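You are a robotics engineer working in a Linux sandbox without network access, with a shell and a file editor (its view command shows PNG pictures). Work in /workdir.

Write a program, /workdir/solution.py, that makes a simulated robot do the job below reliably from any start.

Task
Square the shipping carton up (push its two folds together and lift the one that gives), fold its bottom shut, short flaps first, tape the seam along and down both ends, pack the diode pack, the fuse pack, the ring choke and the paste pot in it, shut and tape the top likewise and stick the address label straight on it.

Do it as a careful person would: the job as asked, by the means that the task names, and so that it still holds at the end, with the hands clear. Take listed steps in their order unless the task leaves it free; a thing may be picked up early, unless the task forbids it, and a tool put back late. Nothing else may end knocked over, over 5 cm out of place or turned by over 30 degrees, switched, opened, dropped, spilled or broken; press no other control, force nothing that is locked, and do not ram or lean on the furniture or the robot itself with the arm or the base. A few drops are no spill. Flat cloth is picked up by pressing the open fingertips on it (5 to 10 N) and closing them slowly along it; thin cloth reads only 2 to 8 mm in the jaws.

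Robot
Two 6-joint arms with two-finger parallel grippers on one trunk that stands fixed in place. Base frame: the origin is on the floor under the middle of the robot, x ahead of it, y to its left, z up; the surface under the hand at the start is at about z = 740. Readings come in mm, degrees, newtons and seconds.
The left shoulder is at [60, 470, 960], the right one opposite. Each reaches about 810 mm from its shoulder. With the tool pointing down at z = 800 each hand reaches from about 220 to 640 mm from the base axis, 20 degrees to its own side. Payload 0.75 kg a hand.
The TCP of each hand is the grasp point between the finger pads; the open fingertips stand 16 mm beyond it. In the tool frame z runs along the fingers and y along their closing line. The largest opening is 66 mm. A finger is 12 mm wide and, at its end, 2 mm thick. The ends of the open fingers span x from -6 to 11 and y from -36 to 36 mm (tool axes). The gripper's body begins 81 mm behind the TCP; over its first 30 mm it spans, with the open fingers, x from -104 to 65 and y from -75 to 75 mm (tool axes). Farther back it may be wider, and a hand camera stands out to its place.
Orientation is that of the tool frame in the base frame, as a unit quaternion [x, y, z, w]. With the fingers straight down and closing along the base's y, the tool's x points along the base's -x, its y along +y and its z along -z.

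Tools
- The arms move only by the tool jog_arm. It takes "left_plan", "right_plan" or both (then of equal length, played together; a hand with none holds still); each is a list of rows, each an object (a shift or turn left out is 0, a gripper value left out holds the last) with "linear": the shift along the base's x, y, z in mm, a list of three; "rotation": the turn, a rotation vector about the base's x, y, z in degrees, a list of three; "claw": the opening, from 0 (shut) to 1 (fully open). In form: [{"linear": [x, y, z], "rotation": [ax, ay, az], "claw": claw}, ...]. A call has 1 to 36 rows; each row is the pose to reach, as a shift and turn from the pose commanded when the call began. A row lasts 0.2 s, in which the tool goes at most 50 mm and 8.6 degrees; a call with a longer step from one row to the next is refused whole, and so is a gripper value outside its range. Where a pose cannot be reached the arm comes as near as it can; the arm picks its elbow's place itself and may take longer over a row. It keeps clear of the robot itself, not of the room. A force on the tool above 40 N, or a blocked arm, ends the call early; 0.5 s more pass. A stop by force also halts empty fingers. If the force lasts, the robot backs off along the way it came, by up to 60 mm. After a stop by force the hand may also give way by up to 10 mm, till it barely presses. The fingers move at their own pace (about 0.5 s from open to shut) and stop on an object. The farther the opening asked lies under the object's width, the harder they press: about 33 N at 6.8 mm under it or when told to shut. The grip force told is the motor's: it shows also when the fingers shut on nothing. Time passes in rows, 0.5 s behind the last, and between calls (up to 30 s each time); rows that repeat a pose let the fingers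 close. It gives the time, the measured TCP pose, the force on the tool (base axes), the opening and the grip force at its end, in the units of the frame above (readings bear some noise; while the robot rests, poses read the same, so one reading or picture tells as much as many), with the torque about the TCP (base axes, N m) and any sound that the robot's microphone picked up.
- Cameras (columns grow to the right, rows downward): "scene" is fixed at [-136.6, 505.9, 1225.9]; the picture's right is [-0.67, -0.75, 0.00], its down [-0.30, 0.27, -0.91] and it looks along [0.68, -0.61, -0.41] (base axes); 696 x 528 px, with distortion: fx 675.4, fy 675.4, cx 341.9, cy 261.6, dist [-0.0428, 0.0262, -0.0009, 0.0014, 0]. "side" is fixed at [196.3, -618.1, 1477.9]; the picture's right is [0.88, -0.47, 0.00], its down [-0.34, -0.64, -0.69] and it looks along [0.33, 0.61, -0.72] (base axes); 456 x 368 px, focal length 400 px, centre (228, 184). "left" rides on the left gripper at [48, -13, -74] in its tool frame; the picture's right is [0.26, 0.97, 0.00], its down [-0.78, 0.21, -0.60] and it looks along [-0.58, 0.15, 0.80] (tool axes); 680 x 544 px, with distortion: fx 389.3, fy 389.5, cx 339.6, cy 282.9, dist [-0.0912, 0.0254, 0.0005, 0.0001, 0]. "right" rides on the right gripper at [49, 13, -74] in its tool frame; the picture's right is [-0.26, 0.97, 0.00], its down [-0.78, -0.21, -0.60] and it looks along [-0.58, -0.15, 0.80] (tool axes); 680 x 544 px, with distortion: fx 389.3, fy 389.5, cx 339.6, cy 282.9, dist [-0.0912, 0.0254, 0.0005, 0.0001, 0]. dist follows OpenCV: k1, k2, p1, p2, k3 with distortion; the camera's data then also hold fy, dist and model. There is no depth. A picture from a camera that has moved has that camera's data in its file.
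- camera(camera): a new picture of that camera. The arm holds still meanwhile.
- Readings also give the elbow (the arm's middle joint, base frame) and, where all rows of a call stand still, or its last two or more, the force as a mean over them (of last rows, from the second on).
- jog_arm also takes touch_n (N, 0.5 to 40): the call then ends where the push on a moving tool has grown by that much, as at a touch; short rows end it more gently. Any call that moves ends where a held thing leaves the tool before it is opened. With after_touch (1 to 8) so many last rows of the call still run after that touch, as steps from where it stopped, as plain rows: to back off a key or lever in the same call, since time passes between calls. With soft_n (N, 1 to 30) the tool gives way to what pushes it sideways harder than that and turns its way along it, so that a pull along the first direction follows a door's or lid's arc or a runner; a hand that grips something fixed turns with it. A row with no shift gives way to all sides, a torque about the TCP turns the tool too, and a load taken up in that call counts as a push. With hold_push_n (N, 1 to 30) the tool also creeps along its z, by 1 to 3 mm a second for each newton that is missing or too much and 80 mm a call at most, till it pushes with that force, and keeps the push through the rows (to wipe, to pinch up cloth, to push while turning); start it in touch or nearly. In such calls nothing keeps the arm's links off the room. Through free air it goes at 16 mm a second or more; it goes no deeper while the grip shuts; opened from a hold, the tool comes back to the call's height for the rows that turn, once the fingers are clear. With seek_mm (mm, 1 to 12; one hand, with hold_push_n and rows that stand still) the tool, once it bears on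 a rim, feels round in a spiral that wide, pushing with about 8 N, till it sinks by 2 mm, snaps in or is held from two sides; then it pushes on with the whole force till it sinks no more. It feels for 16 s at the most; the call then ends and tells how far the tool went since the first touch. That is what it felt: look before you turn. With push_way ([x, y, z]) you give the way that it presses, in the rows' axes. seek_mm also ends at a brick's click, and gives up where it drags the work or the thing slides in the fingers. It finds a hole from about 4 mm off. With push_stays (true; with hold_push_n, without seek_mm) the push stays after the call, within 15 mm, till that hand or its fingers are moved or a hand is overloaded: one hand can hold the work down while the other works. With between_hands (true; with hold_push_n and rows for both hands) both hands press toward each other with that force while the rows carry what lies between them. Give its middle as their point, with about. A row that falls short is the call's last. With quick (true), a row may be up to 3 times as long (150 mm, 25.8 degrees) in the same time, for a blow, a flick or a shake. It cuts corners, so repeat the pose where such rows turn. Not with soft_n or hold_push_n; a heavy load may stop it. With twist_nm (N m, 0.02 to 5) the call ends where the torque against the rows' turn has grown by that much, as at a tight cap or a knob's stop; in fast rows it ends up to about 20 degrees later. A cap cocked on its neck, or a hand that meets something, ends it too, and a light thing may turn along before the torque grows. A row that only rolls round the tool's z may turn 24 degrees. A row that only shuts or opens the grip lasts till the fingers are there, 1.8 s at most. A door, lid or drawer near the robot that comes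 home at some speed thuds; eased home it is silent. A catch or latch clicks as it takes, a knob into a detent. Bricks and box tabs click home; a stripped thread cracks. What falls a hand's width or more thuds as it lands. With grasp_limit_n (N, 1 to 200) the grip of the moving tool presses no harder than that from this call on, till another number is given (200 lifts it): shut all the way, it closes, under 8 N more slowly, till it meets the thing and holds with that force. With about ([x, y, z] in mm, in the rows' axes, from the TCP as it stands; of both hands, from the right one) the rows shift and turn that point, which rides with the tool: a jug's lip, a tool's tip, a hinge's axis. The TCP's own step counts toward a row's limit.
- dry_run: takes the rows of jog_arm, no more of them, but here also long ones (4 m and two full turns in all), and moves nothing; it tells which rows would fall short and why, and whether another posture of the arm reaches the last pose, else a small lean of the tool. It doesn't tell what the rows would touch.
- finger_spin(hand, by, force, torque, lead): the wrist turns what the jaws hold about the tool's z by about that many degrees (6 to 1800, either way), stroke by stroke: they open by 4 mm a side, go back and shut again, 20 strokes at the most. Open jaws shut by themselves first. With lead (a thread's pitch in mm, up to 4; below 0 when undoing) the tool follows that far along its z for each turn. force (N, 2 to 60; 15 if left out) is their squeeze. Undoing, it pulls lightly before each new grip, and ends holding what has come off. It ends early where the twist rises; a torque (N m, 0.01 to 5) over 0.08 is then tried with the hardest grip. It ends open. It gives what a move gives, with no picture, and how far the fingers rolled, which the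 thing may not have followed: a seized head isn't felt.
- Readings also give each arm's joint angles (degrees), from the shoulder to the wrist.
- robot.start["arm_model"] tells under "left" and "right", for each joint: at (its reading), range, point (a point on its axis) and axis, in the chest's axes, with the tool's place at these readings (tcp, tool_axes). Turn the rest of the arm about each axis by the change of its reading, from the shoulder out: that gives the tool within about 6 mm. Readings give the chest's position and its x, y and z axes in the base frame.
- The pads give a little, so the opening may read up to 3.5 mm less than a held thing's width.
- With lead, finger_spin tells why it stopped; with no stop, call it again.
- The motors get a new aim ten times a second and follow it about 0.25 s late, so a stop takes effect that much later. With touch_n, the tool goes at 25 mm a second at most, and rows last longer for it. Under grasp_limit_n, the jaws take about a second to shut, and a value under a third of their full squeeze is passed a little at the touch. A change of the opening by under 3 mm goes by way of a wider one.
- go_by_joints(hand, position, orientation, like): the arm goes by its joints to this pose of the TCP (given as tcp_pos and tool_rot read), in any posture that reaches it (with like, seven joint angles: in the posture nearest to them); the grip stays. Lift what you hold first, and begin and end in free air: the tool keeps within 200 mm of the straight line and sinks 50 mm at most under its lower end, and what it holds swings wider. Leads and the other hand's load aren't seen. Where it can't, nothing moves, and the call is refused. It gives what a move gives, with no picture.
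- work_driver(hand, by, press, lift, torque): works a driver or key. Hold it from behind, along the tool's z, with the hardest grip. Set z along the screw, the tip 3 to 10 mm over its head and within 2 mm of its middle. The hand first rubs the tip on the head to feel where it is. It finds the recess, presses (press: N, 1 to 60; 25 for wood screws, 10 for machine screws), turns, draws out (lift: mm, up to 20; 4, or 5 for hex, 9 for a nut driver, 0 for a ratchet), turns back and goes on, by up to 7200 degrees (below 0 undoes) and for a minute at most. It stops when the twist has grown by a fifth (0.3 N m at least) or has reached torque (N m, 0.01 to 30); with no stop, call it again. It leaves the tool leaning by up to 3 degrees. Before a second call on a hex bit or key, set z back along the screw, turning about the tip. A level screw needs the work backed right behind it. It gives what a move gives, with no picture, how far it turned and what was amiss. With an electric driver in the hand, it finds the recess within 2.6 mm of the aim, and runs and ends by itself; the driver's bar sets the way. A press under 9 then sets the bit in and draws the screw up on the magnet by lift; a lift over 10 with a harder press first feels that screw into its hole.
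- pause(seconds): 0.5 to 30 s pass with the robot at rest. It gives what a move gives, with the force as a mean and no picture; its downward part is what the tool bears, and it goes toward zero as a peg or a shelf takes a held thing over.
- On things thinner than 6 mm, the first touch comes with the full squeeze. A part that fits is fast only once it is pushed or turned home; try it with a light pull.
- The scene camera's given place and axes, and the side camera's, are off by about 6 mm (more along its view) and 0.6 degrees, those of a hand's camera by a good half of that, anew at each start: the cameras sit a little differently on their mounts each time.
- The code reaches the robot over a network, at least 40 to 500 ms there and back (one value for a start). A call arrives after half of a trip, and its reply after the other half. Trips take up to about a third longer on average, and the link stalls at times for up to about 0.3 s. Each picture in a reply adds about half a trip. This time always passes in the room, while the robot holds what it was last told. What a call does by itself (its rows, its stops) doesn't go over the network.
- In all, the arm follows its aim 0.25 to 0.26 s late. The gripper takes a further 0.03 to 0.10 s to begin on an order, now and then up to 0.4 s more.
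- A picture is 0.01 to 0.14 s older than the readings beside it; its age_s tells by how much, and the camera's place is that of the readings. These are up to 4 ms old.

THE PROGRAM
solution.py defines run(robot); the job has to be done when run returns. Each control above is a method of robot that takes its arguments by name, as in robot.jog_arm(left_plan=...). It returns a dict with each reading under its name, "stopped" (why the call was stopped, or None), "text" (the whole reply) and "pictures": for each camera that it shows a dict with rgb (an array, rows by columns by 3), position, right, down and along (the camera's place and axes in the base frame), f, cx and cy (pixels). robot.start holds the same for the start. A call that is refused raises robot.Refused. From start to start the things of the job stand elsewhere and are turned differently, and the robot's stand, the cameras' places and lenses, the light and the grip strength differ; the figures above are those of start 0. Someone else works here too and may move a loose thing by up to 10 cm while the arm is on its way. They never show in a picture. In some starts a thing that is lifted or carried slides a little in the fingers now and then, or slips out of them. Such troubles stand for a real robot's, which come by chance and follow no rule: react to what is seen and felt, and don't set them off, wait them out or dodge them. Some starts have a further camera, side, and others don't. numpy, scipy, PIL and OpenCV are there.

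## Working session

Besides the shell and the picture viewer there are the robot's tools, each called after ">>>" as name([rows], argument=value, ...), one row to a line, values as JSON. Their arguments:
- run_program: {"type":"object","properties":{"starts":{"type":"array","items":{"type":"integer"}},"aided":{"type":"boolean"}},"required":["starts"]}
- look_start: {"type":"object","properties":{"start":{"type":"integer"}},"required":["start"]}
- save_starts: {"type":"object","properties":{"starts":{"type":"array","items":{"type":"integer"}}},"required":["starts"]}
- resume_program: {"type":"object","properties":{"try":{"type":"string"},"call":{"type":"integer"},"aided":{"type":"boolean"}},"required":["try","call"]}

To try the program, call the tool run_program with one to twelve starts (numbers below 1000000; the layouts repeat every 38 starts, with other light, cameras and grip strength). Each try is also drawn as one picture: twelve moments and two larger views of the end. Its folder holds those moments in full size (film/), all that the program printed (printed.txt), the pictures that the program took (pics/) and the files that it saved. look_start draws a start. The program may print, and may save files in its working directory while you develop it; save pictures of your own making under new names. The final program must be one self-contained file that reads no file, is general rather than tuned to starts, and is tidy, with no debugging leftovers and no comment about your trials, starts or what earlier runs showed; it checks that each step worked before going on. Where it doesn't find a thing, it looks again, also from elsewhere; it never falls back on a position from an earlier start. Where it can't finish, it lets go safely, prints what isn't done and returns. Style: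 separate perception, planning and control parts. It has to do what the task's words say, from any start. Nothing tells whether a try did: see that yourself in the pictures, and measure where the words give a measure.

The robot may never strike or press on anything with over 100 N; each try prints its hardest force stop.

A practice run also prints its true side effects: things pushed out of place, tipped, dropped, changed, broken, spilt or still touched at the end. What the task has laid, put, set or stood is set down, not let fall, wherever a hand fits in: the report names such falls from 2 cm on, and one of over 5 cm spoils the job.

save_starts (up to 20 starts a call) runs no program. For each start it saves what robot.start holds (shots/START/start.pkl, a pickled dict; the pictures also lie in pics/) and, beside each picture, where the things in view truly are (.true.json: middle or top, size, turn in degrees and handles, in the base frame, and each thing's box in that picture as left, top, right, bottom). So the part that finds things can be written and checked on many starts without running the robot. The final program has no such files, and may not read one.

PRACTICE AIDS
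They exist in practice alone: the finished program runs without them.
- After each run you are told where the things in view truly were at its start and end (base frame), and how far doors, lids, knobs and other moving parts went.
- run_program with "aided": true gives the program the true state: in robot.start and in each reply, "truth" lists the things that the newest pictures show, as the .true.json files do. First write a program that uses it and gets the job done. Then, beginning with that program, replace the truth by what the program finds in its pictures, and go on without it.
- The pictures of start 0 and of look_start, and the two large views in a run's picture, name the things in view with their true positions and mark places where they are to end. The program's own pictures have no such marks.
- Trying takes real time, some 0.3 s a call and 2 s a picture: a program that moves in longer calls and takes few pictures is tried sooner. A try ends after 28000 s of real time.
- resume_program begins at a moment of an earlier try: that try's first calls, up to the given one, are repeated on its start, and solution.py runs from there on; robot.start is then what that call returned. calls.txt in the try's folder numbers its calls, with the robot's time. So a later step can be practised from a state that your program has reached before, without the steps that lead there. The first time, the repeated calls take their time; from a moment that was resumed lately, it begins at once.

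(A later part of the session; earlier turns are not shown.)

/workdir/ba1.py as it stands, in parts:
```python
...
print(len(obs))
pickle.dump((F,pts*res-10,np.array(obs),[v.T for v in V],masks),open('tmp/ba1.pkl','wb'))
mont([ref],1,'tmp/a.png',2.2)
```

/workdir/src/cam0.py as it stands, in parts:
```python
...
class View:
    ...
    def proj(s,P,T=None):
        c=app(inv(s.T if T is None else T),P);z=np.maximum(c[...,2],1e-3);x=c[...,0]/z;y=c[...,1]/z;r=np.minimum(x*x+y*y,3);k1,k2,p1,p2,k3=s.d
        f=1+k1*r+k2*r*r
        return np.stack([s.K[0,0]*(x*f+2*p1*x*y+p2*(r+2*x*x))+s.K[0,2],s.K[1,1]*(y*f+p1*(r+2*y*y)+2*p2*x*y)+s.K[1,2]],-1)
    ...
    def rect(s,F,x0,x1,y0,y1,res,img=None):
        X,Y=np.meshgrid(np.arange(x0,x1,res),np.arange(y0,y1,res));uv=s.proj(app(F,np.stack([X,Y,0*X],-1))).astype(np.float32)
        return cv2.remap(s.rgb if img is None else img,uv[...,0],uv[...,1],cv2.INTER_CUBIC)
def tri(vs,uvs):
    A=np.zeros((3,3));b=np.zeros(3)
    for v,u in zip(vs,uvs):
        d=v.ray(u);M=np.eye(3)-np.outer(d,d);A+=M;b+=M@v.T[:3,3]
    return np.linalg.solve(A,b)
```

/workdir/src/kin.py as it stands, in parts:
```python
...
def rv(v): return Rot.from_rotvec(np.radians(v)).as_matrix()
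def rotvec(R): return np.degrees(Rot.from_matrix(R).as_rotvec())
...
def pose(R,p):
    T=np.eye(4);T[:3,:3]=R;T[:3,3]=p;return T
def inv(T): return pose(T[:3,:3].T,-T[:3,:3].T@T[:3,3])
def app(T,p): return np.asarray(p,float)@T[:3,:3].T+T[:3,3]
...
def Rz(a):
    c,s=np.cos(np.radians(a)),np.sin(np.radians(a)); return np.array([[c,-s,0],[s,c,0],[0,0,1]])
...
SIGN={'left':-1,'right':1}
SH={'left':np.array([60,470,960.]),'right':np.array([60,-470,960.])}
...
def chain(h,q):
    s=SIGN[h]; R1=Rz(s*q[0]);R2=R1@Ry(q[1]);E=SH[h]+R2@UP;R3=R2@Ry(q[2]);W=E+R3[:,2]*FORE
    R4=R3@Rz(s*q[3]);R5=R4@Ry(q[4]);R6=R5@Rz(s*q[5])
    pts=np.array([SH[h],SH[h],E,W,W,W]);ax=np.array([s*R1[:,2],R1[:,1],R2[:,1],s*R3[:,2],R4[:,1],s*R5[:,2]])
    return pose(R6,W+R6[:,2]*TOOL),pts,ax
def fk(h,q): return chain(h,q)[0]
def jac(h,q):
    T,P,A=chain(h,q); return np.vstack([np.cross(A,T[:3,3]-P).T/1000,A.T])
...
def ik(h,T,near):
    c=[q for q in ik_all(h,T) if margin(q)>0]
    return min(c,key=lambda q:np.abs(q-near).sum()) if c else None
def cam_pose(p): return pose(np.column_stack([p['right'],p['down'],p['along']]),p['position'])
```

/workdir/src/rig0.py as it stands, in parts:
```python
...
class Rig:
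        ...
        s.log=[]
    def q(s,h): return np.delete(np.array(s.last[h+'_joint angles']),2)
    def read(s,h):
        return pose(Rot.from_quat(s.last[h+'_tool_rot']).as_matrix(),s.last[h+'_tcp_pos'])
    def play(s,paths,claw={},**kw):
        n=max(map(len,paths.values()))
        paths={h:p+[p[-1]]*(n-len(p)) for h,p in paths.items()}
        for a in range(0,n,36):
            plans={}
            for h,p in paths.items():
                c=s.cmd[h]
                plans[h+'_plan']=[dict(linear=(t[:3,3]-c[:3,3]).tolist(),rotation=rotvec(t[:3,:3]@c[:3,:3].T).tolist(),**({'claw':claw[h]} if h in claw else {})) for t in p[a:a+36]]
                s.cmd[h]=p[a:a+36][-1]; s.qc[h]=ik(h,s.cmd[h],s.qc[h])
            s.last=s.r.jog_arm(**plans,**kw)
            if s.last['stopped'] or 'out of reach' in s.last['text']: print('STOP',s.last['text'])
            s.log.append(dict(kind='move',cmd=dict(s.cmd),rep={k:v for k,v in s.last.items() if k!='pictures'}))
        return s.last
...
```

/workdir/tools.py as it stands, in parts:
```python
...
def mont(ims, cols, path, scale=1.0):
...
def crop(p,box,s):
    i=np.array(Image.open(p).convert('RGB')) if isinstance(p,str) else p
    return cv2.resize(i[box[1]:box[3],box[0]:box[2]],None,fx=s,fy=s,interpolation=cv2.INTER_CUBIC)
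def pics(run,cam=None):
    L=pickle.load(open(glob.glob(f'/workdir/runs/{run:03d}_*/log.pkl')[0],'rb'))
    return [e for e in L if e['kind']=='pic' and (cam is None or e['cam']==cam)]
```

View /workdir/tmp/a.png

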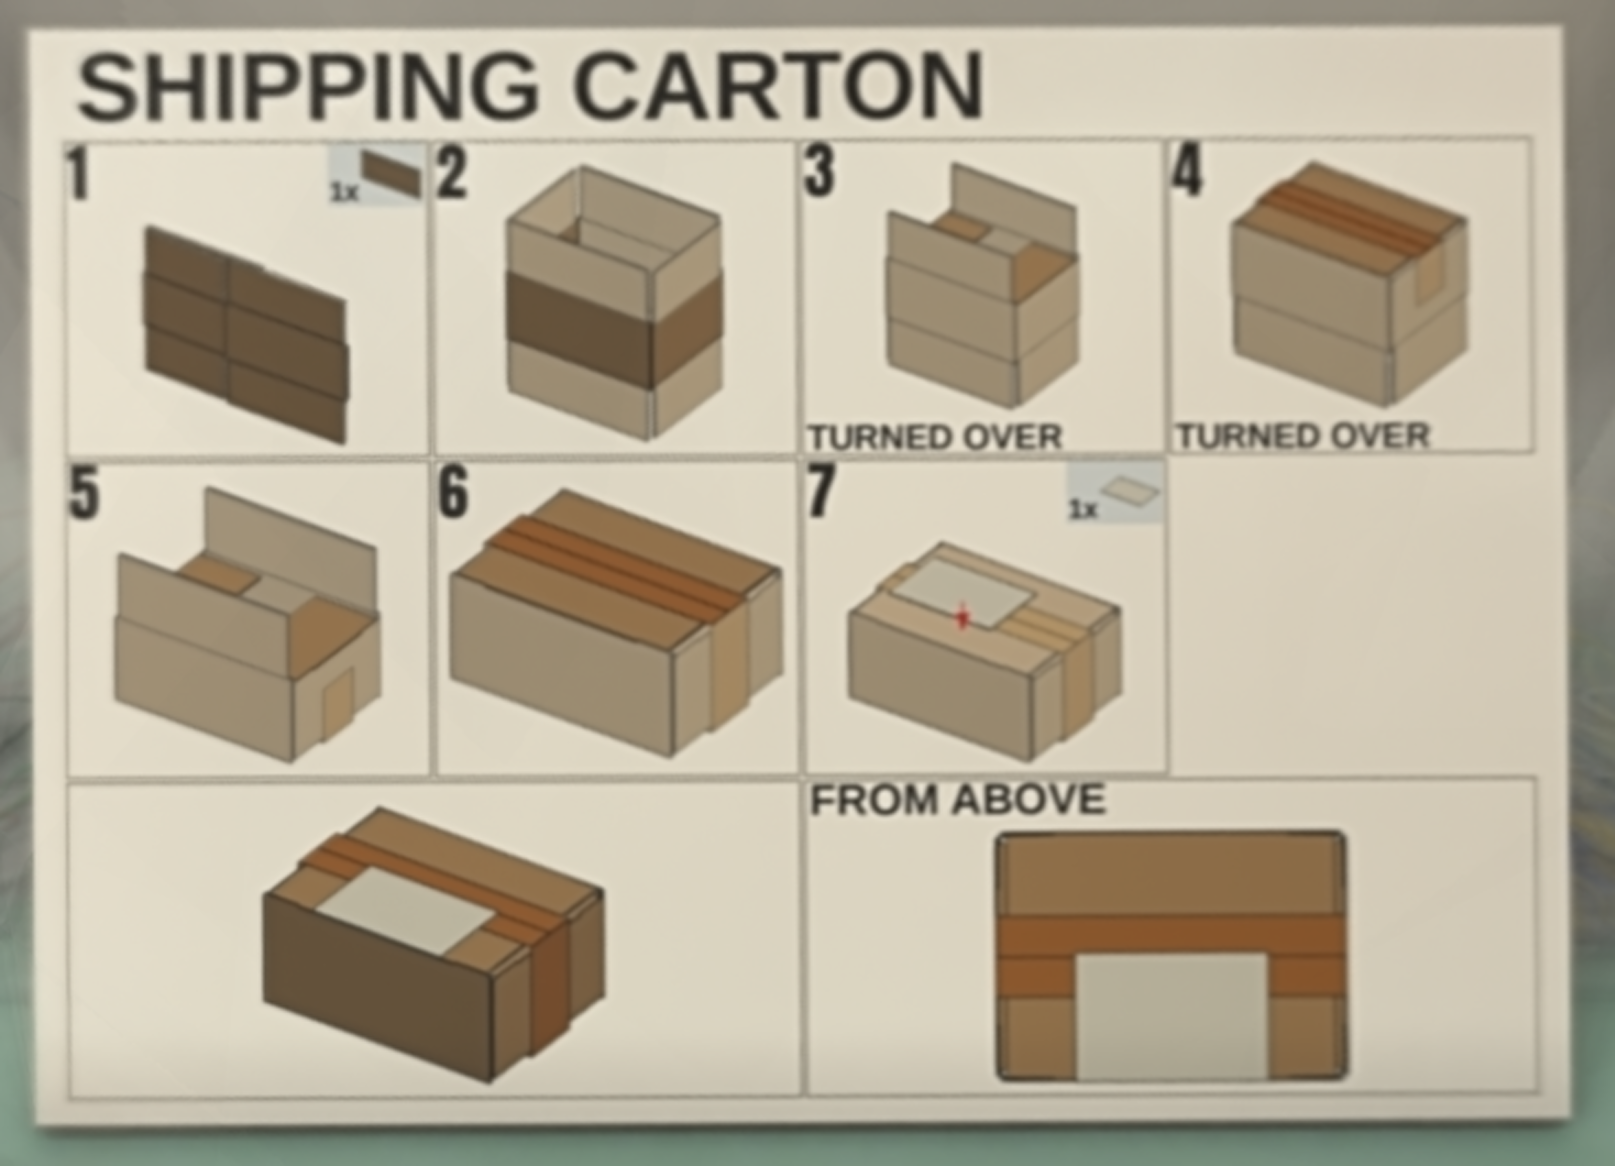

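```bash
cd /workdir; cat > ba2.py <<'E'
import sys; sys.path.insert(0,'src')
from cam0 import *; from tools import *
from scipy.optimize import least_squares
from scipy.sparse import lil_matrix
P=pics(4); V=[View(e['pic']) for e in P]
F,pts,obs,Ts,masks=pickle.load(open('tmp/ba1.pkl','rb'))
I=obs[:,0].astype(int);J=obs[:,1].astype(int);uv=obs[:,2:]
ids=sorted(set(I))
for it in range(4):
    for i in ids:
        m=I==i;X=app(F,np.c_[pts[J[m]],0*J[m]]);T0=Ts[i]
        r=least_squares(lambda x:(V[i].proj(X,T0@pose(rv(x[:3]),x[3:]))-uv[m]).ravel(),np.zeros(6),loss='soft_l1',f_scale=.3)
        Ts[i]=T0@pose(rv(r.x[:3]),r.x[3:])
n=len(ids)
def f(x):
    p=pts+x[6*n:].reshape(-1,2);out=np.zeros((len(I),2))
    for k,i in enumerate(ids):
        m=I==i;out[m]=V[i].proj(app(F,np.c_[p[J[m]],0*J[m]]),Ts[i]@pose(rv(x[6*k:6*k+3]),x[6*k+3:6*k+6]))-uv[m]
    return np.r_[out.ravel(),x[6*n:]*.01]
S=lil_matrix((2*len(I)+2*len(pts),6*n+2*len(pts)))
for r,(i,j) in enumerate(zip(I,J)):
    k=ids.index(i);S[2*r:2*r+2,6*k:6*k+6]=1;S[2*r:2*r+2,6*n+2*j:6*n+2*j+2]=1
for j in range(2*len(pts)): S[2*len(I)+j,6*n+j]=1
r=least_squares(f,np.zeros(S.shape[1]),jac_sparsity=S,loss='soft_l1',f_scale=.3,x_scale='jac',max_nfev=25)
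print(np.median(np.abs(r.fun[:2*len(I)])))
for k,i in enumerate(ids): Ts[i]=Ts[i]@pose(rv(r.x[6*k:6*k+3]),r.x[6*k+3:6*k+6])
D=[]
for i in ids:
    e=P[i];h=e['cam']
    if h not in SIGN: print(h,rotvec(Ts[i][:3,:3]@V[i].T[:3,:3].T),Ts[i][:3,3]-V[i].T[:3,3]);continue
    q=np.delete(e['rep'][h+'_joint angles'],2);Tr=pose(Rot.from_quat(e['rep'][h+'_tool_rot']).as_matrix(),e['rep'][h+'_tcp_pos'])
    C=inv(Tr)@V[i].T;Tt=Ts[i]@inv(C)
    qt=ik(h,Tt,q)
    D.append((h,q,Tr,C,Ts[i],e['rep']))
    print(h[0],q,'dp',Tt[:3,3]-Tr[:3,3],'dr',rotvec(Tt[:3,:3]@Tr[:3,:3].T),'dq',None if qt is None else qt-ik(h,Tr,q),'fk',(fk(h,q)-Tr)[:3,3].round(0))
pickle.dump(D,open('tmp/ba2.pkl','wb'))
E
python3 ba2.py
```

```text
0.03404467415316503
scene [ 0.1 -0.6  0.3] [-7.4 -4.6 -8.4]
side [-1.2 -1.1 -1.8] [-41.2  19.2  13. ]
r [ -2.2  -2.  116.6  34.7  84.  -37.3] dp [3.8 1.  5.9] dr [ 2.3 -2.1 -3.3] dq [-1.4 -1.7  1.4  3.  -1.8 -0.4] fk [ 0. -0.  0.]
r [ 47.4  -5.5 114.9 -38.7  35.9  90.4] dp [-10.6   3.2   3.3] dr [ 4.   0.6 -0.7] dq [ 0.7 -2.   1.8  0.8 -1.8  3.2] fk [ 0. -0. -0.]
r [  44.9   18.7  118.6 -119.8   29.8   97.8] dp [-10.7  -7.8  -4.2] dr [ 2.4  2.4 -1.7] dq [ 0.1 -1.5  2.4  1.2 -0.7  2.8] fk [ 0. -1. -0.]
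r [ 30.7  18.4  82.2  -8.2  52.8 -62. ] dp [-6.4  1.2  7.6] dr [ 3.9 -0.8 -1.4] dq [-0.3 -2.6  3.   2.4 -3.1  1.1] fk [-0.  0.  0.]
r [ -1.4  11.9 114.6  76.3  73.1 -20.6] dp [ 4.5 -8.6  7.9] dr [ 1.7 -0.7 -4.1] dq [-1.4 -1.7  2.   3.2 -1.3 -0.7] fk [-0.  0.  0.]
r [ 29.2   9.6 101.9  25.7  49.5  23.7] dp [-0.7  0.8 10.3] dr [ 3.4 -0.8 -3. ] dq [-0.4 -2.2  2.2  3.1 -2.8  0.4] fk [-0. -0. -0.]
r [ 53.5  27.5  94.6 -49.8  57.9  11.5] dp [-11.1   0.9  -2.1] dr [ 3.6  1.  -1.4] dq [ 0.3 -1.7  2.3  2.  -2.   2.5] fk [ 0. -0. -0.]
r [ 49.9  17.7  98.7 -45.2  39.4 123.9] dp [-9.5  2.6  2.5] dr [ 3.9  0.7 -1.1] dq [ 0.4 -1.8  2.1  0.8 -2.1  3.3] fk [-0.  0.  0.]
r [ 56.6  45.   61.5 -49.6  61.2 109. ] dp [-9.7  2.2 -1.1] dr [ 3.6  1.  -0.3] dq [ 0.3 -2.2  3.6  1.2 -2.7  3.2] fk [-0.  0.  0.]
r [ 75.   16.8 117.8 -87.3  49.7 149.4] dp [-10.7  -4.8  -7.2] dr [ 1.8  2.5 -1.4] dq [ 1.  -0.6  1.4  2.1 -0.5  2.4] fk [0. 0. 0.]
r [ 63.3  15.2 106.6 -63.5  60.9  96.7] dp [-12.1   0.3  -6. ] dr [ 3.1  1.6 -0.9] dq [ 0.8 -1.2  1.7  2.  -1.3  2.7] fk [0. 0. 0.]
r [ 1.1 11.6 94.  55.  67.1 46.1] dp [ 1.4 -5.2 12.6] dr [ 2.9 -1.5 -3.5] dq [-1.1 -2.2  2.3  3.6 -2.1 -0.7] fk [-0. -0.  0.]
r [ 16.3  11.8  82.1  -1.   88.5 -28.3] dp [-3.5  5.9  4.8] dr [ 3.6 -1.8 -1.5] dq [-0.5 -2.3  2.2  3.  -2.6  0.7] fk [ 0. -0. -0.]
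r [ 49.1  28.7  82.2 -39.3  42.7  93.1] dp [-9.5  2.1  3.5] dr [ 4.   0.6 -0.9] dq [ 0.3 -2.1  2.9  0.8 -2.7  3.2] fk [ 0. -0.  0.]
r [  47.8   21.9  113.  -114.7   33.   147.6] dp [-10.6  -6.4  -4.2] dr [ 2.5  2.3 -1.4] dq [ 0.3 -1.4  2.4  1.1 -0.5  3. ] fk [-0. -0. -1.]
r [ 41.4 -15.7 111.8 -24.5  85.  -11.1] dp [-9.4  7.6 -1. ] dr [ 3.9 -0.2 -0.7] dq [ 0.7 -1.9  1.2  2.7 -1.4  1.9] fk [-0. -0.  0.]
r [ 17.2  16.8 115.5  67.8  37.4 -87.6] dp [ 3.3 -9.2  6.8] dr [ 1.5 -0.7 -4.2] dq [-1.  -1.8  2.3  4.3 -2.  -1.5] fk [-0. -0. -0.]
r [ -0.7  10.3 116.2  72.6  36.9 -97. ] dp [ -1.  -11.7   7.5] dr [ 1.9 -1.  -4.1] dq [-1.3 -1.9  2.3  4.6 -1.4 -1.7] fk [0. 0. 0.]
r [  3.4 -10.3 117.3  29.4  68.2 -70.9] dp [ 0.9 -0.5  7.9] dr [ 2.9 -2.  -2.8] dq [-1.6 -2.   1.6  3.3 -1.6 -0.6] fk [ 0. -0. -0.]
r [ -5.3  13.7 114.5  54.1  74.2 -40.7] dp [ 5.6 -4.5  7. ] dr [ 1.5 -1.5 -4. ] dq [-1.4 -1.5  1.6  3.1 -1.6 -0.6] fk [-0.  0. -0.]
r [ -6.1  11.9  95.3  52.5  74.6 -33.9] dp [ 0.8 -4.9 11.2] dr [ 2.7 -1.7 -3.3] dq [-1.4 -2.1  2.3  3.5 -1.8 -0.8] fk [ 0.  0. -0.]
r [   5.8    4.3  109.2   49.2   54.3 -105.9] dp [ 1.2 -6.4  9.3] dr [ 2.5 -1.3 -3.4] dq [-1.4 -2.   2.1  3.5 -1.7 -0.8] fk [-0.  0. -1.]
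r [  8.2  17.1  69.6  19.7  87.7 -37.2] dp [-3.1  2.4  9.4] dr [ 3.5 -1.9 -1.7] dq [-0.9 -2.6  3.   3.2 -2.9 -0.1] fk [0. 0. 0.]
r [ 18.8  -7.8 147.3 138.6  37.7   9.5] dp [ -1.2 -14.5  -0.2] dr [ 1.1  1.2 -4. ] dq [-0.8 -1.9  1.9  3.7 -1.2 -0.4] fk [-0. -0. -0.]
r [ 42.3  21.8  67.3 -32.9  80.1 -13.8] dp [-9.7  4.7  0.2] dr [ 3.9 -0.2 -0.1] dq [ 0.3 -2.6  3.4  2.3 -2.8  2.2] fk [ 0. -0.  0.]
r [ 19.7   1.2 101.4  23.1  45.8 -26.1] dp [-4.3 -1.2 10.5] dr [ 3.7 -1.3 -2.4] dq [-0.5 -2.6  2.6  3.4 -2.7  0. ] fk [-0.  0. -0.]
l [ 43.4   6.7 115.3  77.5  28.7 -38.3] dp [-2.8 -5.6 -0.1] dr [ 0.1 -1.2 -2.7] dq [ 0.2  0.9 -1.  -0.3  1.5 -2. ] fk [-0. -0. -0.]
l [ 19.7  19.9  91.9  50.4  78.8 -48.4] dp [-4.9 -1.4  1.1] dr [-0.1 -0.4 -2.5] dq [ 0.5  0.2 -0.5 -0.6  1.4 -1.3] fk [-0. -0.  0.]
l [ 24.9  30.7  95.9  97.8  48.  -42.5] dp [-2.3 -5.2  5.7] dr [-0.6 -2.1 -2.3] dq [ 0.2  0.3 -1.1 -0.5  1.7 -1.6] fk [-0. -0. -0.]
l [44.7 45.7 47.5 15.9 58.  -7.3] dp [ 0.2  3.5 -3.6] dr [ 2.2 -0.3 -1.6] dq [ 0.   1.  -1.8 -1.3  2.5 -1. ] fk [0. 0. 0.]
l [ 53.5  -6.1 116.5  -4.9  23.1  18.3] dp [ 2.   1.3 -7. ] dr [ 2.8 -0.6 -0.8] dq [ 0.2  1.  -0.6 -2.3  1.5  0. ] fk [-0.  0. -1.]
l [ 66.7  -4.5 130.4 -80.7  28.5 112.6] dp [10.7  2.5  1.9] dr [ 2.1 -2.8  1.1] dq [-0.3  1.2 -0.9 -2.1  2.6 -0.3] fk [ 0. -0. -0.]
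l [ 48.4  -5.9 105.5 -17.6  51.4  -6.6] dp [ 1.1  4.2 -5.1] dr [ 2.8 -0.  -0.3] dq [ 0.2  0.7 -0.2 -1.6  1.5 -0.4] fk [0. 0. 0.]
l [ 66.4  16.8  92.3 -24.6  26.6  94.2] dp [ 7.7  4.2 -5.5] dr [ 2.9 -1.4 -0. ] dq [-0.4  0.9 -0.9 -1.5  2.1 -1.1] fk [-0. -0.  0.]
l [ 60.5  16.7  88.9 -39.5  52.5  20.1] dp [ 5.  6. -2.] dr [ 3.  -0.7  0.5] dq [-0.2  0.9 -0.8 -1.4  2.3 -0.9] fk [-0. -0.  0.]
l [ 12.   15.4 103.7  48.4  70.2 -76.1] dp [-5.4 -3.6  1.1] dr [-0.2 -0.3 -2.5] dq [ 0.6  0.1 -0.3 -0.3  1.2 -1.3] fk [-0. -0. -1.]
l [ 10.8  12.7 109.8  62.3  48.2 -93.2] dp [-4.7 -6.1  1.1] dr [ 0.  -0.8 -2.7] dq [ 0.6  0.1 -0.3 -0.1  1.2 -1.7] fk [0. 0. 0.]
l [38.4 40.5 65.5 43.9 43.4 20.4] dp [-1.4 -0.  -1.9] dr [ 1.3 -0.7 -2.4] dq [-0.   0.7 -1.6 -1.4  2.2 -0.9] fk [ 0. -0.  1.]
l [ 65.1  16.3 101.3 -65.4  45.5  -5.8] dp [8.2 6.4 0.4] dr [ 2.7 -1.8  1.2] dq [-0.4  0.9 -0.7 -1.6  2.4 -0.7] fk [ 0. -0.  0.]
l [ 76.   21.9 100.4 -77.4  47.1  74.7] dp [10.7  3.6  2. ] dr [ 2.1 -2.7  1.3] dq [-0.5  1.1 -1.1 -1.4  2.6 -1.1] fk [ 0. -0.  0.]
l [44.  14.  96.2 19.5 33.5 23.9] dp [-0.3  1.  -4.7] dr [ 2.1 -0.2 -1.8] dq [ 0.   0.7 -0.9 -1.2  1.8 -1. ] fk [0. 0. 0.]
l [   6.    21.2   94.6   64.4   61.6 -105.1] dp [-6.1 -5.   1.9] dr [ 0.1 -1.1 -2.6] dq [ 0.5 -0.2  0.  -0.2  1.2 -1.8] fk [-0. -0.  0.]
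l [ 10.8   9.9 123.9  83.7  50.3 -87.5] dp [-2.8 -7.6  4.2] dr [-0.7 -1.6 -2.5] dq [ 0.7  0.2 -0.6  0.3  1.3 -2. ] fk [-0.  0.  0.]
l [39.1 33.9 65.5 47.8 53.4 33.7] dp [-2.1  0.1 -2.7] dr [ 1.2 -0.9 -2.4] dq [ 0.1  0.7 -1.4 -1.2  1.9 -1.1] fk [ 0.  0. -0.]
l [-11.4   0.2 109.6  56.8  77.7 -90.5] dp [-7.1 -6.7  0.5] dr [ 0.  -0.9 -2.5] dq [ 0.8 -0.5  0.6 -0.1  0.9 -1.8] fk [0. 0. 0.]
l [42.  13.6 99.2  1.  22.9  5.6] dp [ 0.8  1.6 -5. ] dr [ 2.7 -0.  -1. ] dq [ 0.1  0.7 -0.9 -1.9  1.9 -0.3] fk [-0. -0.  0.]
l [ 32.4  33.6  76.5  28.8  64.6 -44.5] dp [-2.5  1.2 -0.6] dr [ 1.   0.2 -2.2] dq [ 0.2  0.5 -1.1 -1.   1.9 -1. ] fk [-0.  0.  0.]
l [ 31.   -8.1 107.8  32.1  68.7  -6.6] dp [-3.6 -0.  -4.3] dr [ 1.1 -0.1 -2.3] dq [ 0.6  0.5 -0.1 -0.8  0.9 -1.3] fk [-0.  0. -0.]
l [ 46.8  42.8  60.4 -26.3  58.4 -37.7] dp [ 2.1  6.9 -0.8] dr [ 2.8  0.3 -0.1] dq [-0.1  0.8 -1.3 -1.1  2.6 -1.2] fk [-0. -0.  0.]
l [  39.1   -8.7  138.9 -104.2   18.5   32.3] dp [9.  3.3 3.1] dr [ 2.3 -2.8  1. ] dq [ 0.3  1.3 -0.7 -3.   3.5  1.1] fk [-0.  0. -0.]
l [ 68.   18.3 108.  -69.5  30.4  66. ] dp [11.2  3.8  0.3] dr [ 2.4 -2.5  0.8] dq [-0.4  1.1 -1.1 -1.6  2.6 -0.9] fk [ 0.  0. -0.]
l [35.8 29.2 85.4 61.2 35.8  2.2] dp [-2.5 -2.9 -0.3] dr [ 0.7 -0.9 -2.6] dq [ 0.1  0.6 -1.2 -1.1  1.8 -1.2] fk [ 0. -0. -0.]
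```

```bash
cd /workdir; cat > ba3.py <<'E'
import sys; sys.path.insert(0,'src')
from cam0 import *
from scipy.optimize import least_squares
np.set_printoptions(precision=2)
D=pickle.load(open('tmp/ba2.pkl','rb'))
def grav(h,q):
    T,P,A=chain(h,q)
    pts=[(P[1]+P[2])/2,(P[2]+P[3])/2,P[3]+T[:3,2]*70];m=[.8,.9,.8];first=[2,3,6]
    t=np.zeros(6)
    for p,mm,n in zip(pts,m,first):
        for j in range(n): t[j]+=A[j]@np.cross(p-P[j],[0,0,-9.81*mm])/1000
    return t
c0=np.array([740,-110,880.])
for mode in ('off','off+g','off+g+base','off+g+base+gain','off+g+base+F'):
  def model(x,h,q,Tr,C,rep):
    p=x[7:].reshape(2,-1)[0 if h=='left' else 1]
    qr=ik(h,Tr,q);dq=p[:6].copy()
    if '+g' in mode: dq=dq+p[12:18]*grav(h,q)
    if 'gain' in mode: dq=dq+p[24:30]*q/100
    if 'F' in mode: dq=dq+p[24:30]*(jac(h,q).T@np.r_[rep[h+'_ft_force'],rep[h+'_moment']])
    T=fk(h,qr+dq)@C@pose(rv(p[6:9]),p[9:12])
    if 'base' in mode: T=pose(np.eye(3),SH[h])@pose(rv(p[18:21]),p[21:24])@pose(np.eye(3),-SH[h])@T
    return T
  def f(x):
    G=pose(np.eye(3),c0)@pose(rv(x[:3]),x[3:6])@pose(np.eye(3),-c0);o=[]
    for h,q,Tr,C,Tc,rep in D:
        T=model(x,h,q,Tr,C,rep);Tm=Tc.copy();Tm[:3,3]=c0+(Tm[:3,3]-c0)*(1+x[6]/100);Tm=G@Tm
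        o.append(np.r_[T[:3,3]-Tm[:3,3],rotvec(T[:3,:3]@Tm[:3,:3].T)*7])
    return np.r_[np.ravel(o),x*.03]
  r=least_squares(f,np.zeros(7+60),loss='soft_l1');e=r.fun[:6*len(D)].reshape(-1,6)
  print(mode,'rms',np.sqrt((e**2).mean(0))/[1,1,1,7,7,7],'world',r.x[:7])
  for p in r.x[7:].reshape(2,-1): print('  off',p[:6],'cam',p[6:12],'g',p[12:18],'\n      base',p[18:24],'x',p[24:30])
E
python3 ba3.py
```

```text
off rms [0.23 0.29 0.29 0.04 0.04 0.03] world [-0.06  0.76  0.46  3.22  7.93 -4.84  0.47]
  off [-0.84 -0.09  0.01 -0.48  2.29 -3.54] cam [ 0.08  1.16 -1.58 -2.5  -0.89  1.51] g [-0.  0. -0.  0.  0. -0.] 
      base [ 0. -0. -0.  0.  0.  0.] x [ 0.  0.  0. -0.  0. -0.]
  off [-0.09 -0.12  0.01  2.95 -1.94  3.84] cam [ 0.06  2.03 -2.41 -2.67  1.52 -4.64] g [0. 0. 0. 0. 0. 0.] 
      base [0. 0. 0. 0. 0. 0.] x [0. 0. 0. 0. 0. 0.]
off+g rms [0.21 0.28 0.22 0.02 0.04 0.03] world [-0.04  0.72  0.51  3.61  8.82 -4.49  0.52]
  off [-0.9  -0.22 -0.13 -0.48  2.29 -1.35] cam [ 0.07 -0.16  0.21 -0.62 -0.91  1.12] g [-0.    0.01  0.05  0.15 -0.08 -0.  ] 
      base [-0.  0. -0.  0.  0.  0.] x [-0. -0. -0. -0. -0.  0.]
  off [-0.05 -0.13  0.08  2.95 -1.93  5.4 ] cam [ 0.07  2.95 -3.67 -4.07  1.53 -4.45] g [-0.    0.01 -0.04 -0.2  -0.06  0.  ] 
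      base [0. 0. 0. 0. 0. 0.] x [0. 0. 0. 0. 0. 0.]
off+g+base rms [0.18 0.26 0.21 0.02 0.04 0.03] world [-0.07  0.36  0.19  2.79  3.26 -0.39  0.62]
  off [-0.28 -0.16 -0.11 -0.48  2.29 -3.01] cam [ 0.06  0.84 -1.13 -2.16 -0.95  1.29] g [ 0.    0.01  0.03  0.12 -0.06  0.  ] 
      base [-0.01 -0.35  0.28  1.32 -0.95 -0.16] x [ 0. -0. -0.  0. -0. -0.]
  off [-0.17  0.09 -0.01  2.95 -1.95  2.01] cam [ 0.07  0.92 -0.94 -0.95  1.15 -4.22] g [-0.    0.   -0.04 -0.06  0.    0.  ] 
      base [ 0.04 -0.47 -0.18 -4.13 -2.29  0.55] x [0. 0. 0. 0. 0. 0.]
off+g+base+gain rms [0.18 0.26 0.21 0.02 0.03 0.03] world [-0.07  0.36  0.19  2.8   3.24 -0.37  0.64]
  off [-0.3  -0.12 -0.14 -0.48  2.34 -2.27] cam [ 0.06  0.4  -0.54 -1.51 -1.03  1.43] g [-0.   -0.    0.03  0.23 -0.08  0.  ] 
      base [-0.02 -0.36  0.3   1.3  -0.94 -0.14] x [ 0.09  0.16  0.03  0.03 -0.07  0.01]
  off [-0.17  0.2   0.06  2.94 -1.95  1.48] cam [ 0.07  0.6  -0.51 -0.47  1.16 -4.29] g [-0.   -0.02 -0.04 -0.03  0.01 -0.  ] 
      base [ 0.04 -0.48 -0.18 -4.12 -2.29  0.52] x [-0.    0.2  -0.06  0.01 -0.02  0.  ]
off+g+base+F rms [0.18 0.26 0.21 0.02 0.04 0.03] world [-0.07  0.36  0.18  2.78  3.2  -0.38  0.62]
  off [-0.28 -0.16 -0.1  -0.47  2.29 -3.07] cam [ 0.06  0.88 -1.18 -2.19 -0.96  1.29] g [-0.    0.01  0.02  0.11 -0.06 -0.  ] 
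      base [-0.01 -0.35  0.28  1.3  -0.92 -0.16] x [-0.    0.01 -0.    0.01  0.    0.07]
  off [-0.18  0.09 -0.01  2.95 -1.95  2.48] cam [ 0.07  1.2  -1.32 -1.39  1.19 -4.26] g [-0.    0.   -0.04 -0.04  0.   -0.  ] 
      base [ 0.03 -0.48 -0.17 -4.1  -2.27  0.53] x [ 0.01 -0.    0.   -0.02 -0.01  0.01]
```

```bash
cd /workdir
cat > ba4.py <<'E'
import sys; sys.path.insert(0,'src')
from cam0 import *
from scipy.optimize import least_squares
np.set_printoptions(precision=2)
D=pickle.load(open('tmp/ba2.pkl','rb'))
F,pts,obs,Ts,masks=pickle.load(open('tmp/ba1.pkl','rb'))
c0=np.array([740,-110,880.])
sig=np.r_[[100]*7,np.tile([.3,.3,.3,3,3,3,.3,.3,.3,3,3,3],2)]
def world(x,Tc):
    G=pose(np.eye(3),c0)@pose(rv(x[:3]),x[3:6])@pose(np.eye(3),-c0);Tm=Tc.copy();Tm[:3,3]=c0+(Tm[:3,3]-c0)*(1+x[6]/100);return G@Tm
def f(x):
    o=[]
    for h,q,Tr,C,Tc,rep in D:
        p=x[7:].reshape(2,-1)[0 if h=='left' else 1]
        T=fk(h,ik(h,Tr,q)+p[:6])@C@pose(rv(p[6:9]),p[9:12]);Tm=world(x,Tc)
        o.append(np.r_[T[:3,3]-Tm[:3,3],rotvec(T[:3,:3]@Tm[:3,:3].T)*7]/.3)
    return np.r_[np.ravel(o),x/sig]
r=least_squares(f,np.zeros(31),loss='soft_l1');x=r.x
print(np.sqrt(np.diag(np.linalg.inv(r.jac.T@r.jac))))
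cal={}
for h,p in zip(('left','right'),x[7:].reshape(2,-1)):
    C=[d[3] for d in D if d[0]==h];C=pose(Rot.from_matrix([c[:3,:3] for c in C]).mean().as_matrix(),np.mean([c[:3,3] for c in C],0))
    cal[h]=(p[:6],C@pose(rv(p[6:9]),p[9:12]));print(h,p);print(C.round(4).tolist())
cal['scene']=world(x,Ts[0]);cal['side']=world(x,Ts[1]);print(world(x,F),cal['scene'])
pickle.dump(cal,open('tmp/cal0.pkl','wb'))
E
python3 ba4.py
cat > g1.py <<'E'
import sys; sys.path.insert(0,'src')
from cam0 import *; from tools import *
cal=pickle.load(open('tmp/cal0.pkl','rb'))
def cview(e):
    h=e['cam'];q=np.delete(e['rep'][h+'_joint angles'],2);Tr=pose(Rot.from_quat(e['rep'][h+'_tool_rot']).as_matrix(),e['rep'][h+'_tcp_pos'])
    return View(e['pic'],fk(h,ik(h,Tr,q)+cal[h][0])@cal[h][1])
def grid(im,x0,y0,res,st=10):
    im=im.copy()
    for x in range(int(np.ceil(x0/st))*st,int(x0+im.shape[1]*res),st):
        u=int(round((x-x0)/res));im[:,u]=im[:,u]*.7+(70 if x%(5*st) else 0)
        if x%(2*st)==0:cv2.putText(im,str(x),(u-10,12),0,.4,(255,255,0))
    for y in range(int(np.ceil(y0/st))*st,int(y0+im.shape[0]*res),st):
        u=int(round((y-y0)/res));im[u]=im[u]*.7+(70 if y%(5*st) else 0)
        if y%(2*st)==0:cv2.putText(im,str(y),(0,u+4),0,.4,(255,255,0))
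    return im
if __name__=='__main__':
    P=pics(4);V=[cview(e) for e in P[-5:]]
    print('knob',tri([V[0],V[4]],[(251,104),(1149-680,895-544)]))
    print('roller',tri([V[0],V[3],V[4]],[(297,436),(259,819-544),(1139-680,1047-544)]))
    print('blade tip',tri([V[0],V[1],V[2],V[4]],[(334,382),(1126-680,260),(1815-1360,283),(1163-680,1021-544)]))
    ims=[]
    for v,z in((V[4],795),(V[4],783),(V[4],742),(V[0],795)):
        F=pose(Rz(15)@np.diag([1,-1,-1]),[466,-466,z]);ims.append(grid(v.rect(F,-170,170,-80,80,.35),-170,-80,.35))
    mont(ims,2,'tmp/a.png')
E
python3 g1.py
```

```text
[0.01 0.02 0.02 0.23 0.34 0.27 0.04 0.02 0.03 0.03 0.02 0.01 0.3  0.02 0.18 0.24 0.28 0.12 0.23 0.02 0.04 0.04 0.02 0.01 0.34 0.01 0.2  0.27 0.32 0.1  0.21]
left [-0.83 -0.09  0.   -0.49  2.28 -1.56  0.09 -0.02  0.   -0.78 -0.92  1.44]
[[0.2565, -0.776, -0.5763, 48.6363], [0.9666, 0.2065, 0.1522, -12.6727], [0.0009, -0.596, 0.803, -73.7683], [0.0, 0.0, 0.0, 1.0]]
right [-0.09 -0.15  0.04  2.95 -1.94  0.71  0.05  0.16  0.11  0.18  1.47 -4.7 ]
[[-0.2566, -0.7761, -0.5761, 48.1723], [0.9665, -0.2059, -0.1531, 12.8653], [0.0003, -0.5961, 0.8029, -73.8678], [0.0, 0.0, 0.0, 1.0]]
[[   0.01   -0.5     0.87  830.29]
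 [  -1.     -0.01    0.01  111.52]
 [  -0.     -0.87   -0.5  1004.01]
 [   0.      0.      0.      1.  ]] [[  -0.66   -0.32    0.68 -137.8 ]
 [  -0.75    0.27   -0.6   510.07]
 [   0.01   -0.91   -0.41 1233.81]
 [   0.      0.      0.      1.  ]]
knob [ 505.7 -438.7  799.9]
roller [ 622.5 -468.   797.5]
blade tip [ 598.6 -447.9  806.6]
```

View /workdir/tmp/a.png

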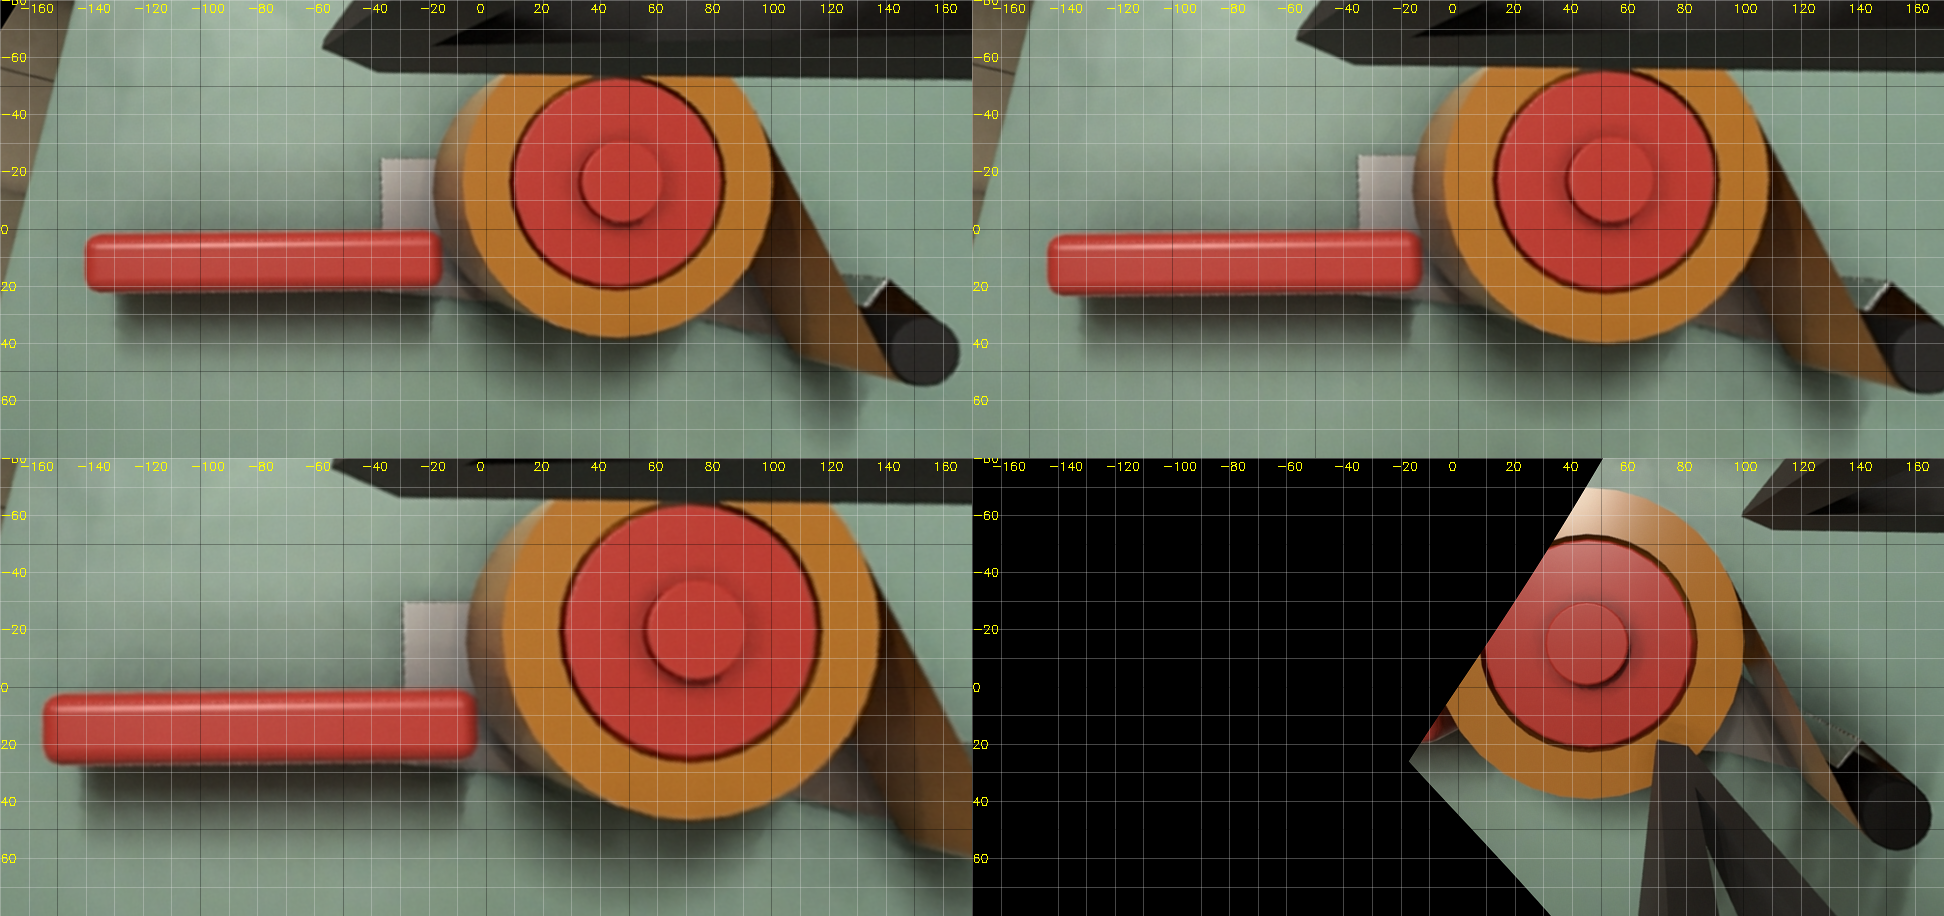

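```bash
cd /workdir; cat > g2.py <<'E'
from g1 import *
P=pics(4);V=[None,None]+[cview(e) for e in P[2:]]
ims=[]
for i in (2,14,27,48):
    F=pose(Rz(-80)@np.diag([1,-1,-1]),[476,-103,750]);ims.append(grid(V[i].rect(F,-130,270,-130,130,.6),-130,-130,.6))
F=pose(Rz(-93)@np.diag([1,-1,-1]),[344,214,815]);ims.append(grid(V[49].rect(F,-100,100,-80,80,.35),-100,-80,.35))
v=View(P[0]['pic'],cal['scene'])
ims.append(grid(v.rect(F,-100,100,-80,80,.35),-100,-80,.35))
mont(ims,3,'tmp/a.png')
E
python3 g2.py
```

```text
(no output)
```

View /workdir/tmp/a.png

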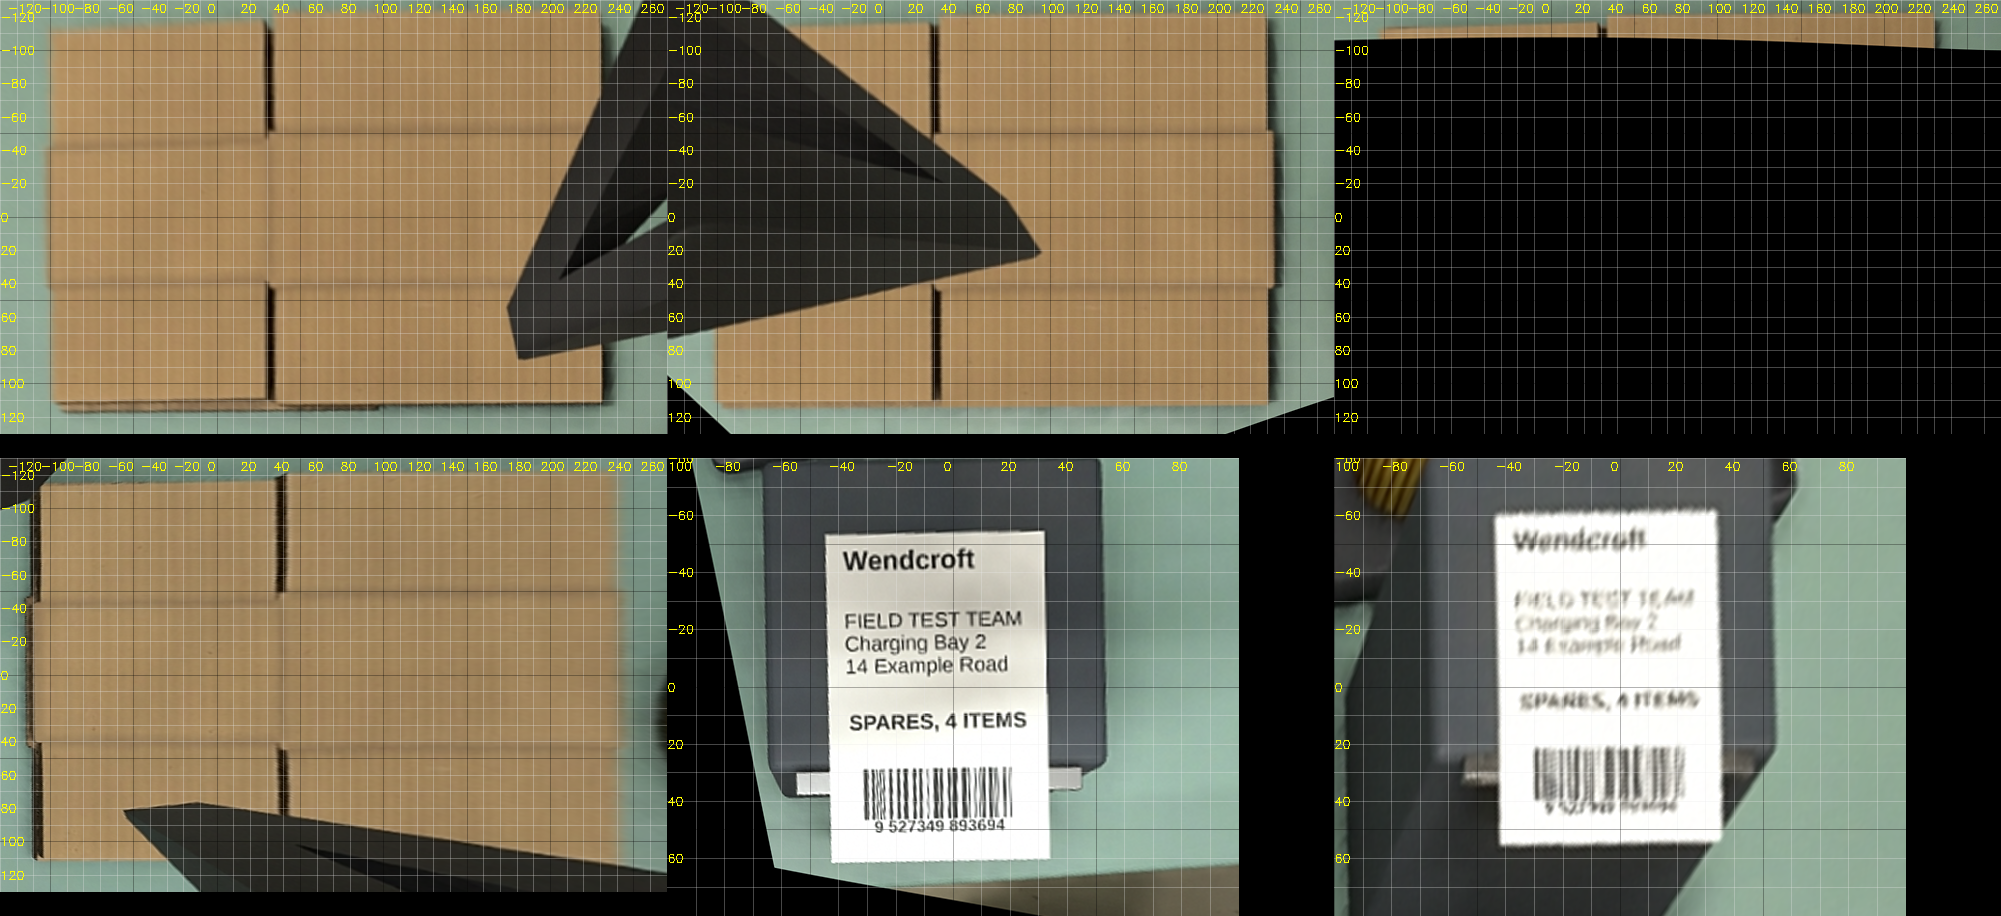

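```bash
cd /workdir; cat > g3.py <<'E'
from g1 import *
ims=[]
for h in ('right','left'):
    S=[pickle.load(open(f'shots/{s}/start.pkl','rb')) for s in range(38)]
    d=S[0];Tr=pose(Rot.from_quat(d[h+'_tool_rot']).as_matrix(),d[h+'_tcp_pos'])
    v=View(d['pictures'][h],inv(Tr)@cam_pose(d['pictures'][h]));v2=View(d['pictures'][h],cal[h][1])
    if h=='right':
        for w in(v,v2): print(w.hit([(459,174),(462,210),(215,234),(229,263)],16))
    else:
        for w in(v,v2): print(w.hit([(218,174),(217,209),(475,238),(459,267)],16))
    m=np.mean([(cv2.cvtColor(d['pictures'][h]['rgb'],cv2.COLOR_RGB2GRAY)<60) for d in S],0)
    ims.append(np.repeat((m*255).astype(np.uint8)[...,None],3,2))
    print({(d['pictures'][h]['f'],d['pictures'][h]['cx'],d['pictures'][h]['cy']) for d in S},{(d['pictures']['scene']['f']) for d in S})
    print([ (inv(pose(Rot.from_quat(d[h+'_tool_rot']).as_matrix(),d[h+'_tcp_pos']))@cam_pose(d['pictures'][h]))[:3,3] for d in S[:5]])
ims.append(crop('shots/0/pics/000_scene.png',(160,0,380,220),2.45))
mont(ims,3,'tmp/a.png')
E
python3 g3.py
```

```text
[[  7.7  32.   16. ]
 [ -2.2  31.9  16. ]
 [  7.6 -32.2  16. ]
 [ -1.9 -32.4  16. ]]
[[  7.3  33.9  16. ]
 [ -3.   33.8  16. ]
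 [  7.3 -33.4  16. ]
 [ -2.7 -33.7  16. ]]
{(389.3, 339.6, 282.9)} {640.9, 642.8, 642.9, 645.0, 650.2, 523.4, 524.5, 638.3, 662.3, 536.0, 666.9, 675.4, 551.9, 553.5, 583.6, 585.2, 597.9, 598.4, 612.4, 618.9, 620.6, 625.3, 626.3, 627.7, 625.6, 634.5, 638.1}
[array([ 48. ,  13. , -74.1]), array([ 48.2,  12.4, -74.2]), array([ 47.9,  12.6, -74.2]), array([ 48.7,  11.9, -74.2]), array([ 48.9,  12.5, -74.2])]
[[  8.2 -32.3  16. ]
 [ -1.2 -31.8  16. ]
 [  7.9  35.3  16. ]
 [ -1.8  35.1  16. ]]
[[  8.9 -32.8  16. ]
 [ -0.4 -32.3  16. ]
 [  8.6  33.7  16. ]
 [ -1.   33.6  16. ]]
{(389.3, 339.6, 282.9)} {640.9, 642.8, 642.9, 645.0, 650.2, 523.4, 524.5, 638.3, 662.3, 536.0, 666.9, 675.4, 551.9, 553.5, 583.6, 585.2, 597.9, 598.4, 612.4, 618.9, 620.6, 625.3, 626.3, 627.7, 625.6, 634.5, 638.1}
[array([ 48.2, -12.7, -73.6]), array([ 48.4, -13.2, -73.5]), array([ 48.4, -13.1, -73.7]), array([ 48.7, -13.1, -73.7]), array([ 48.7, -13. , -73.5])]
```

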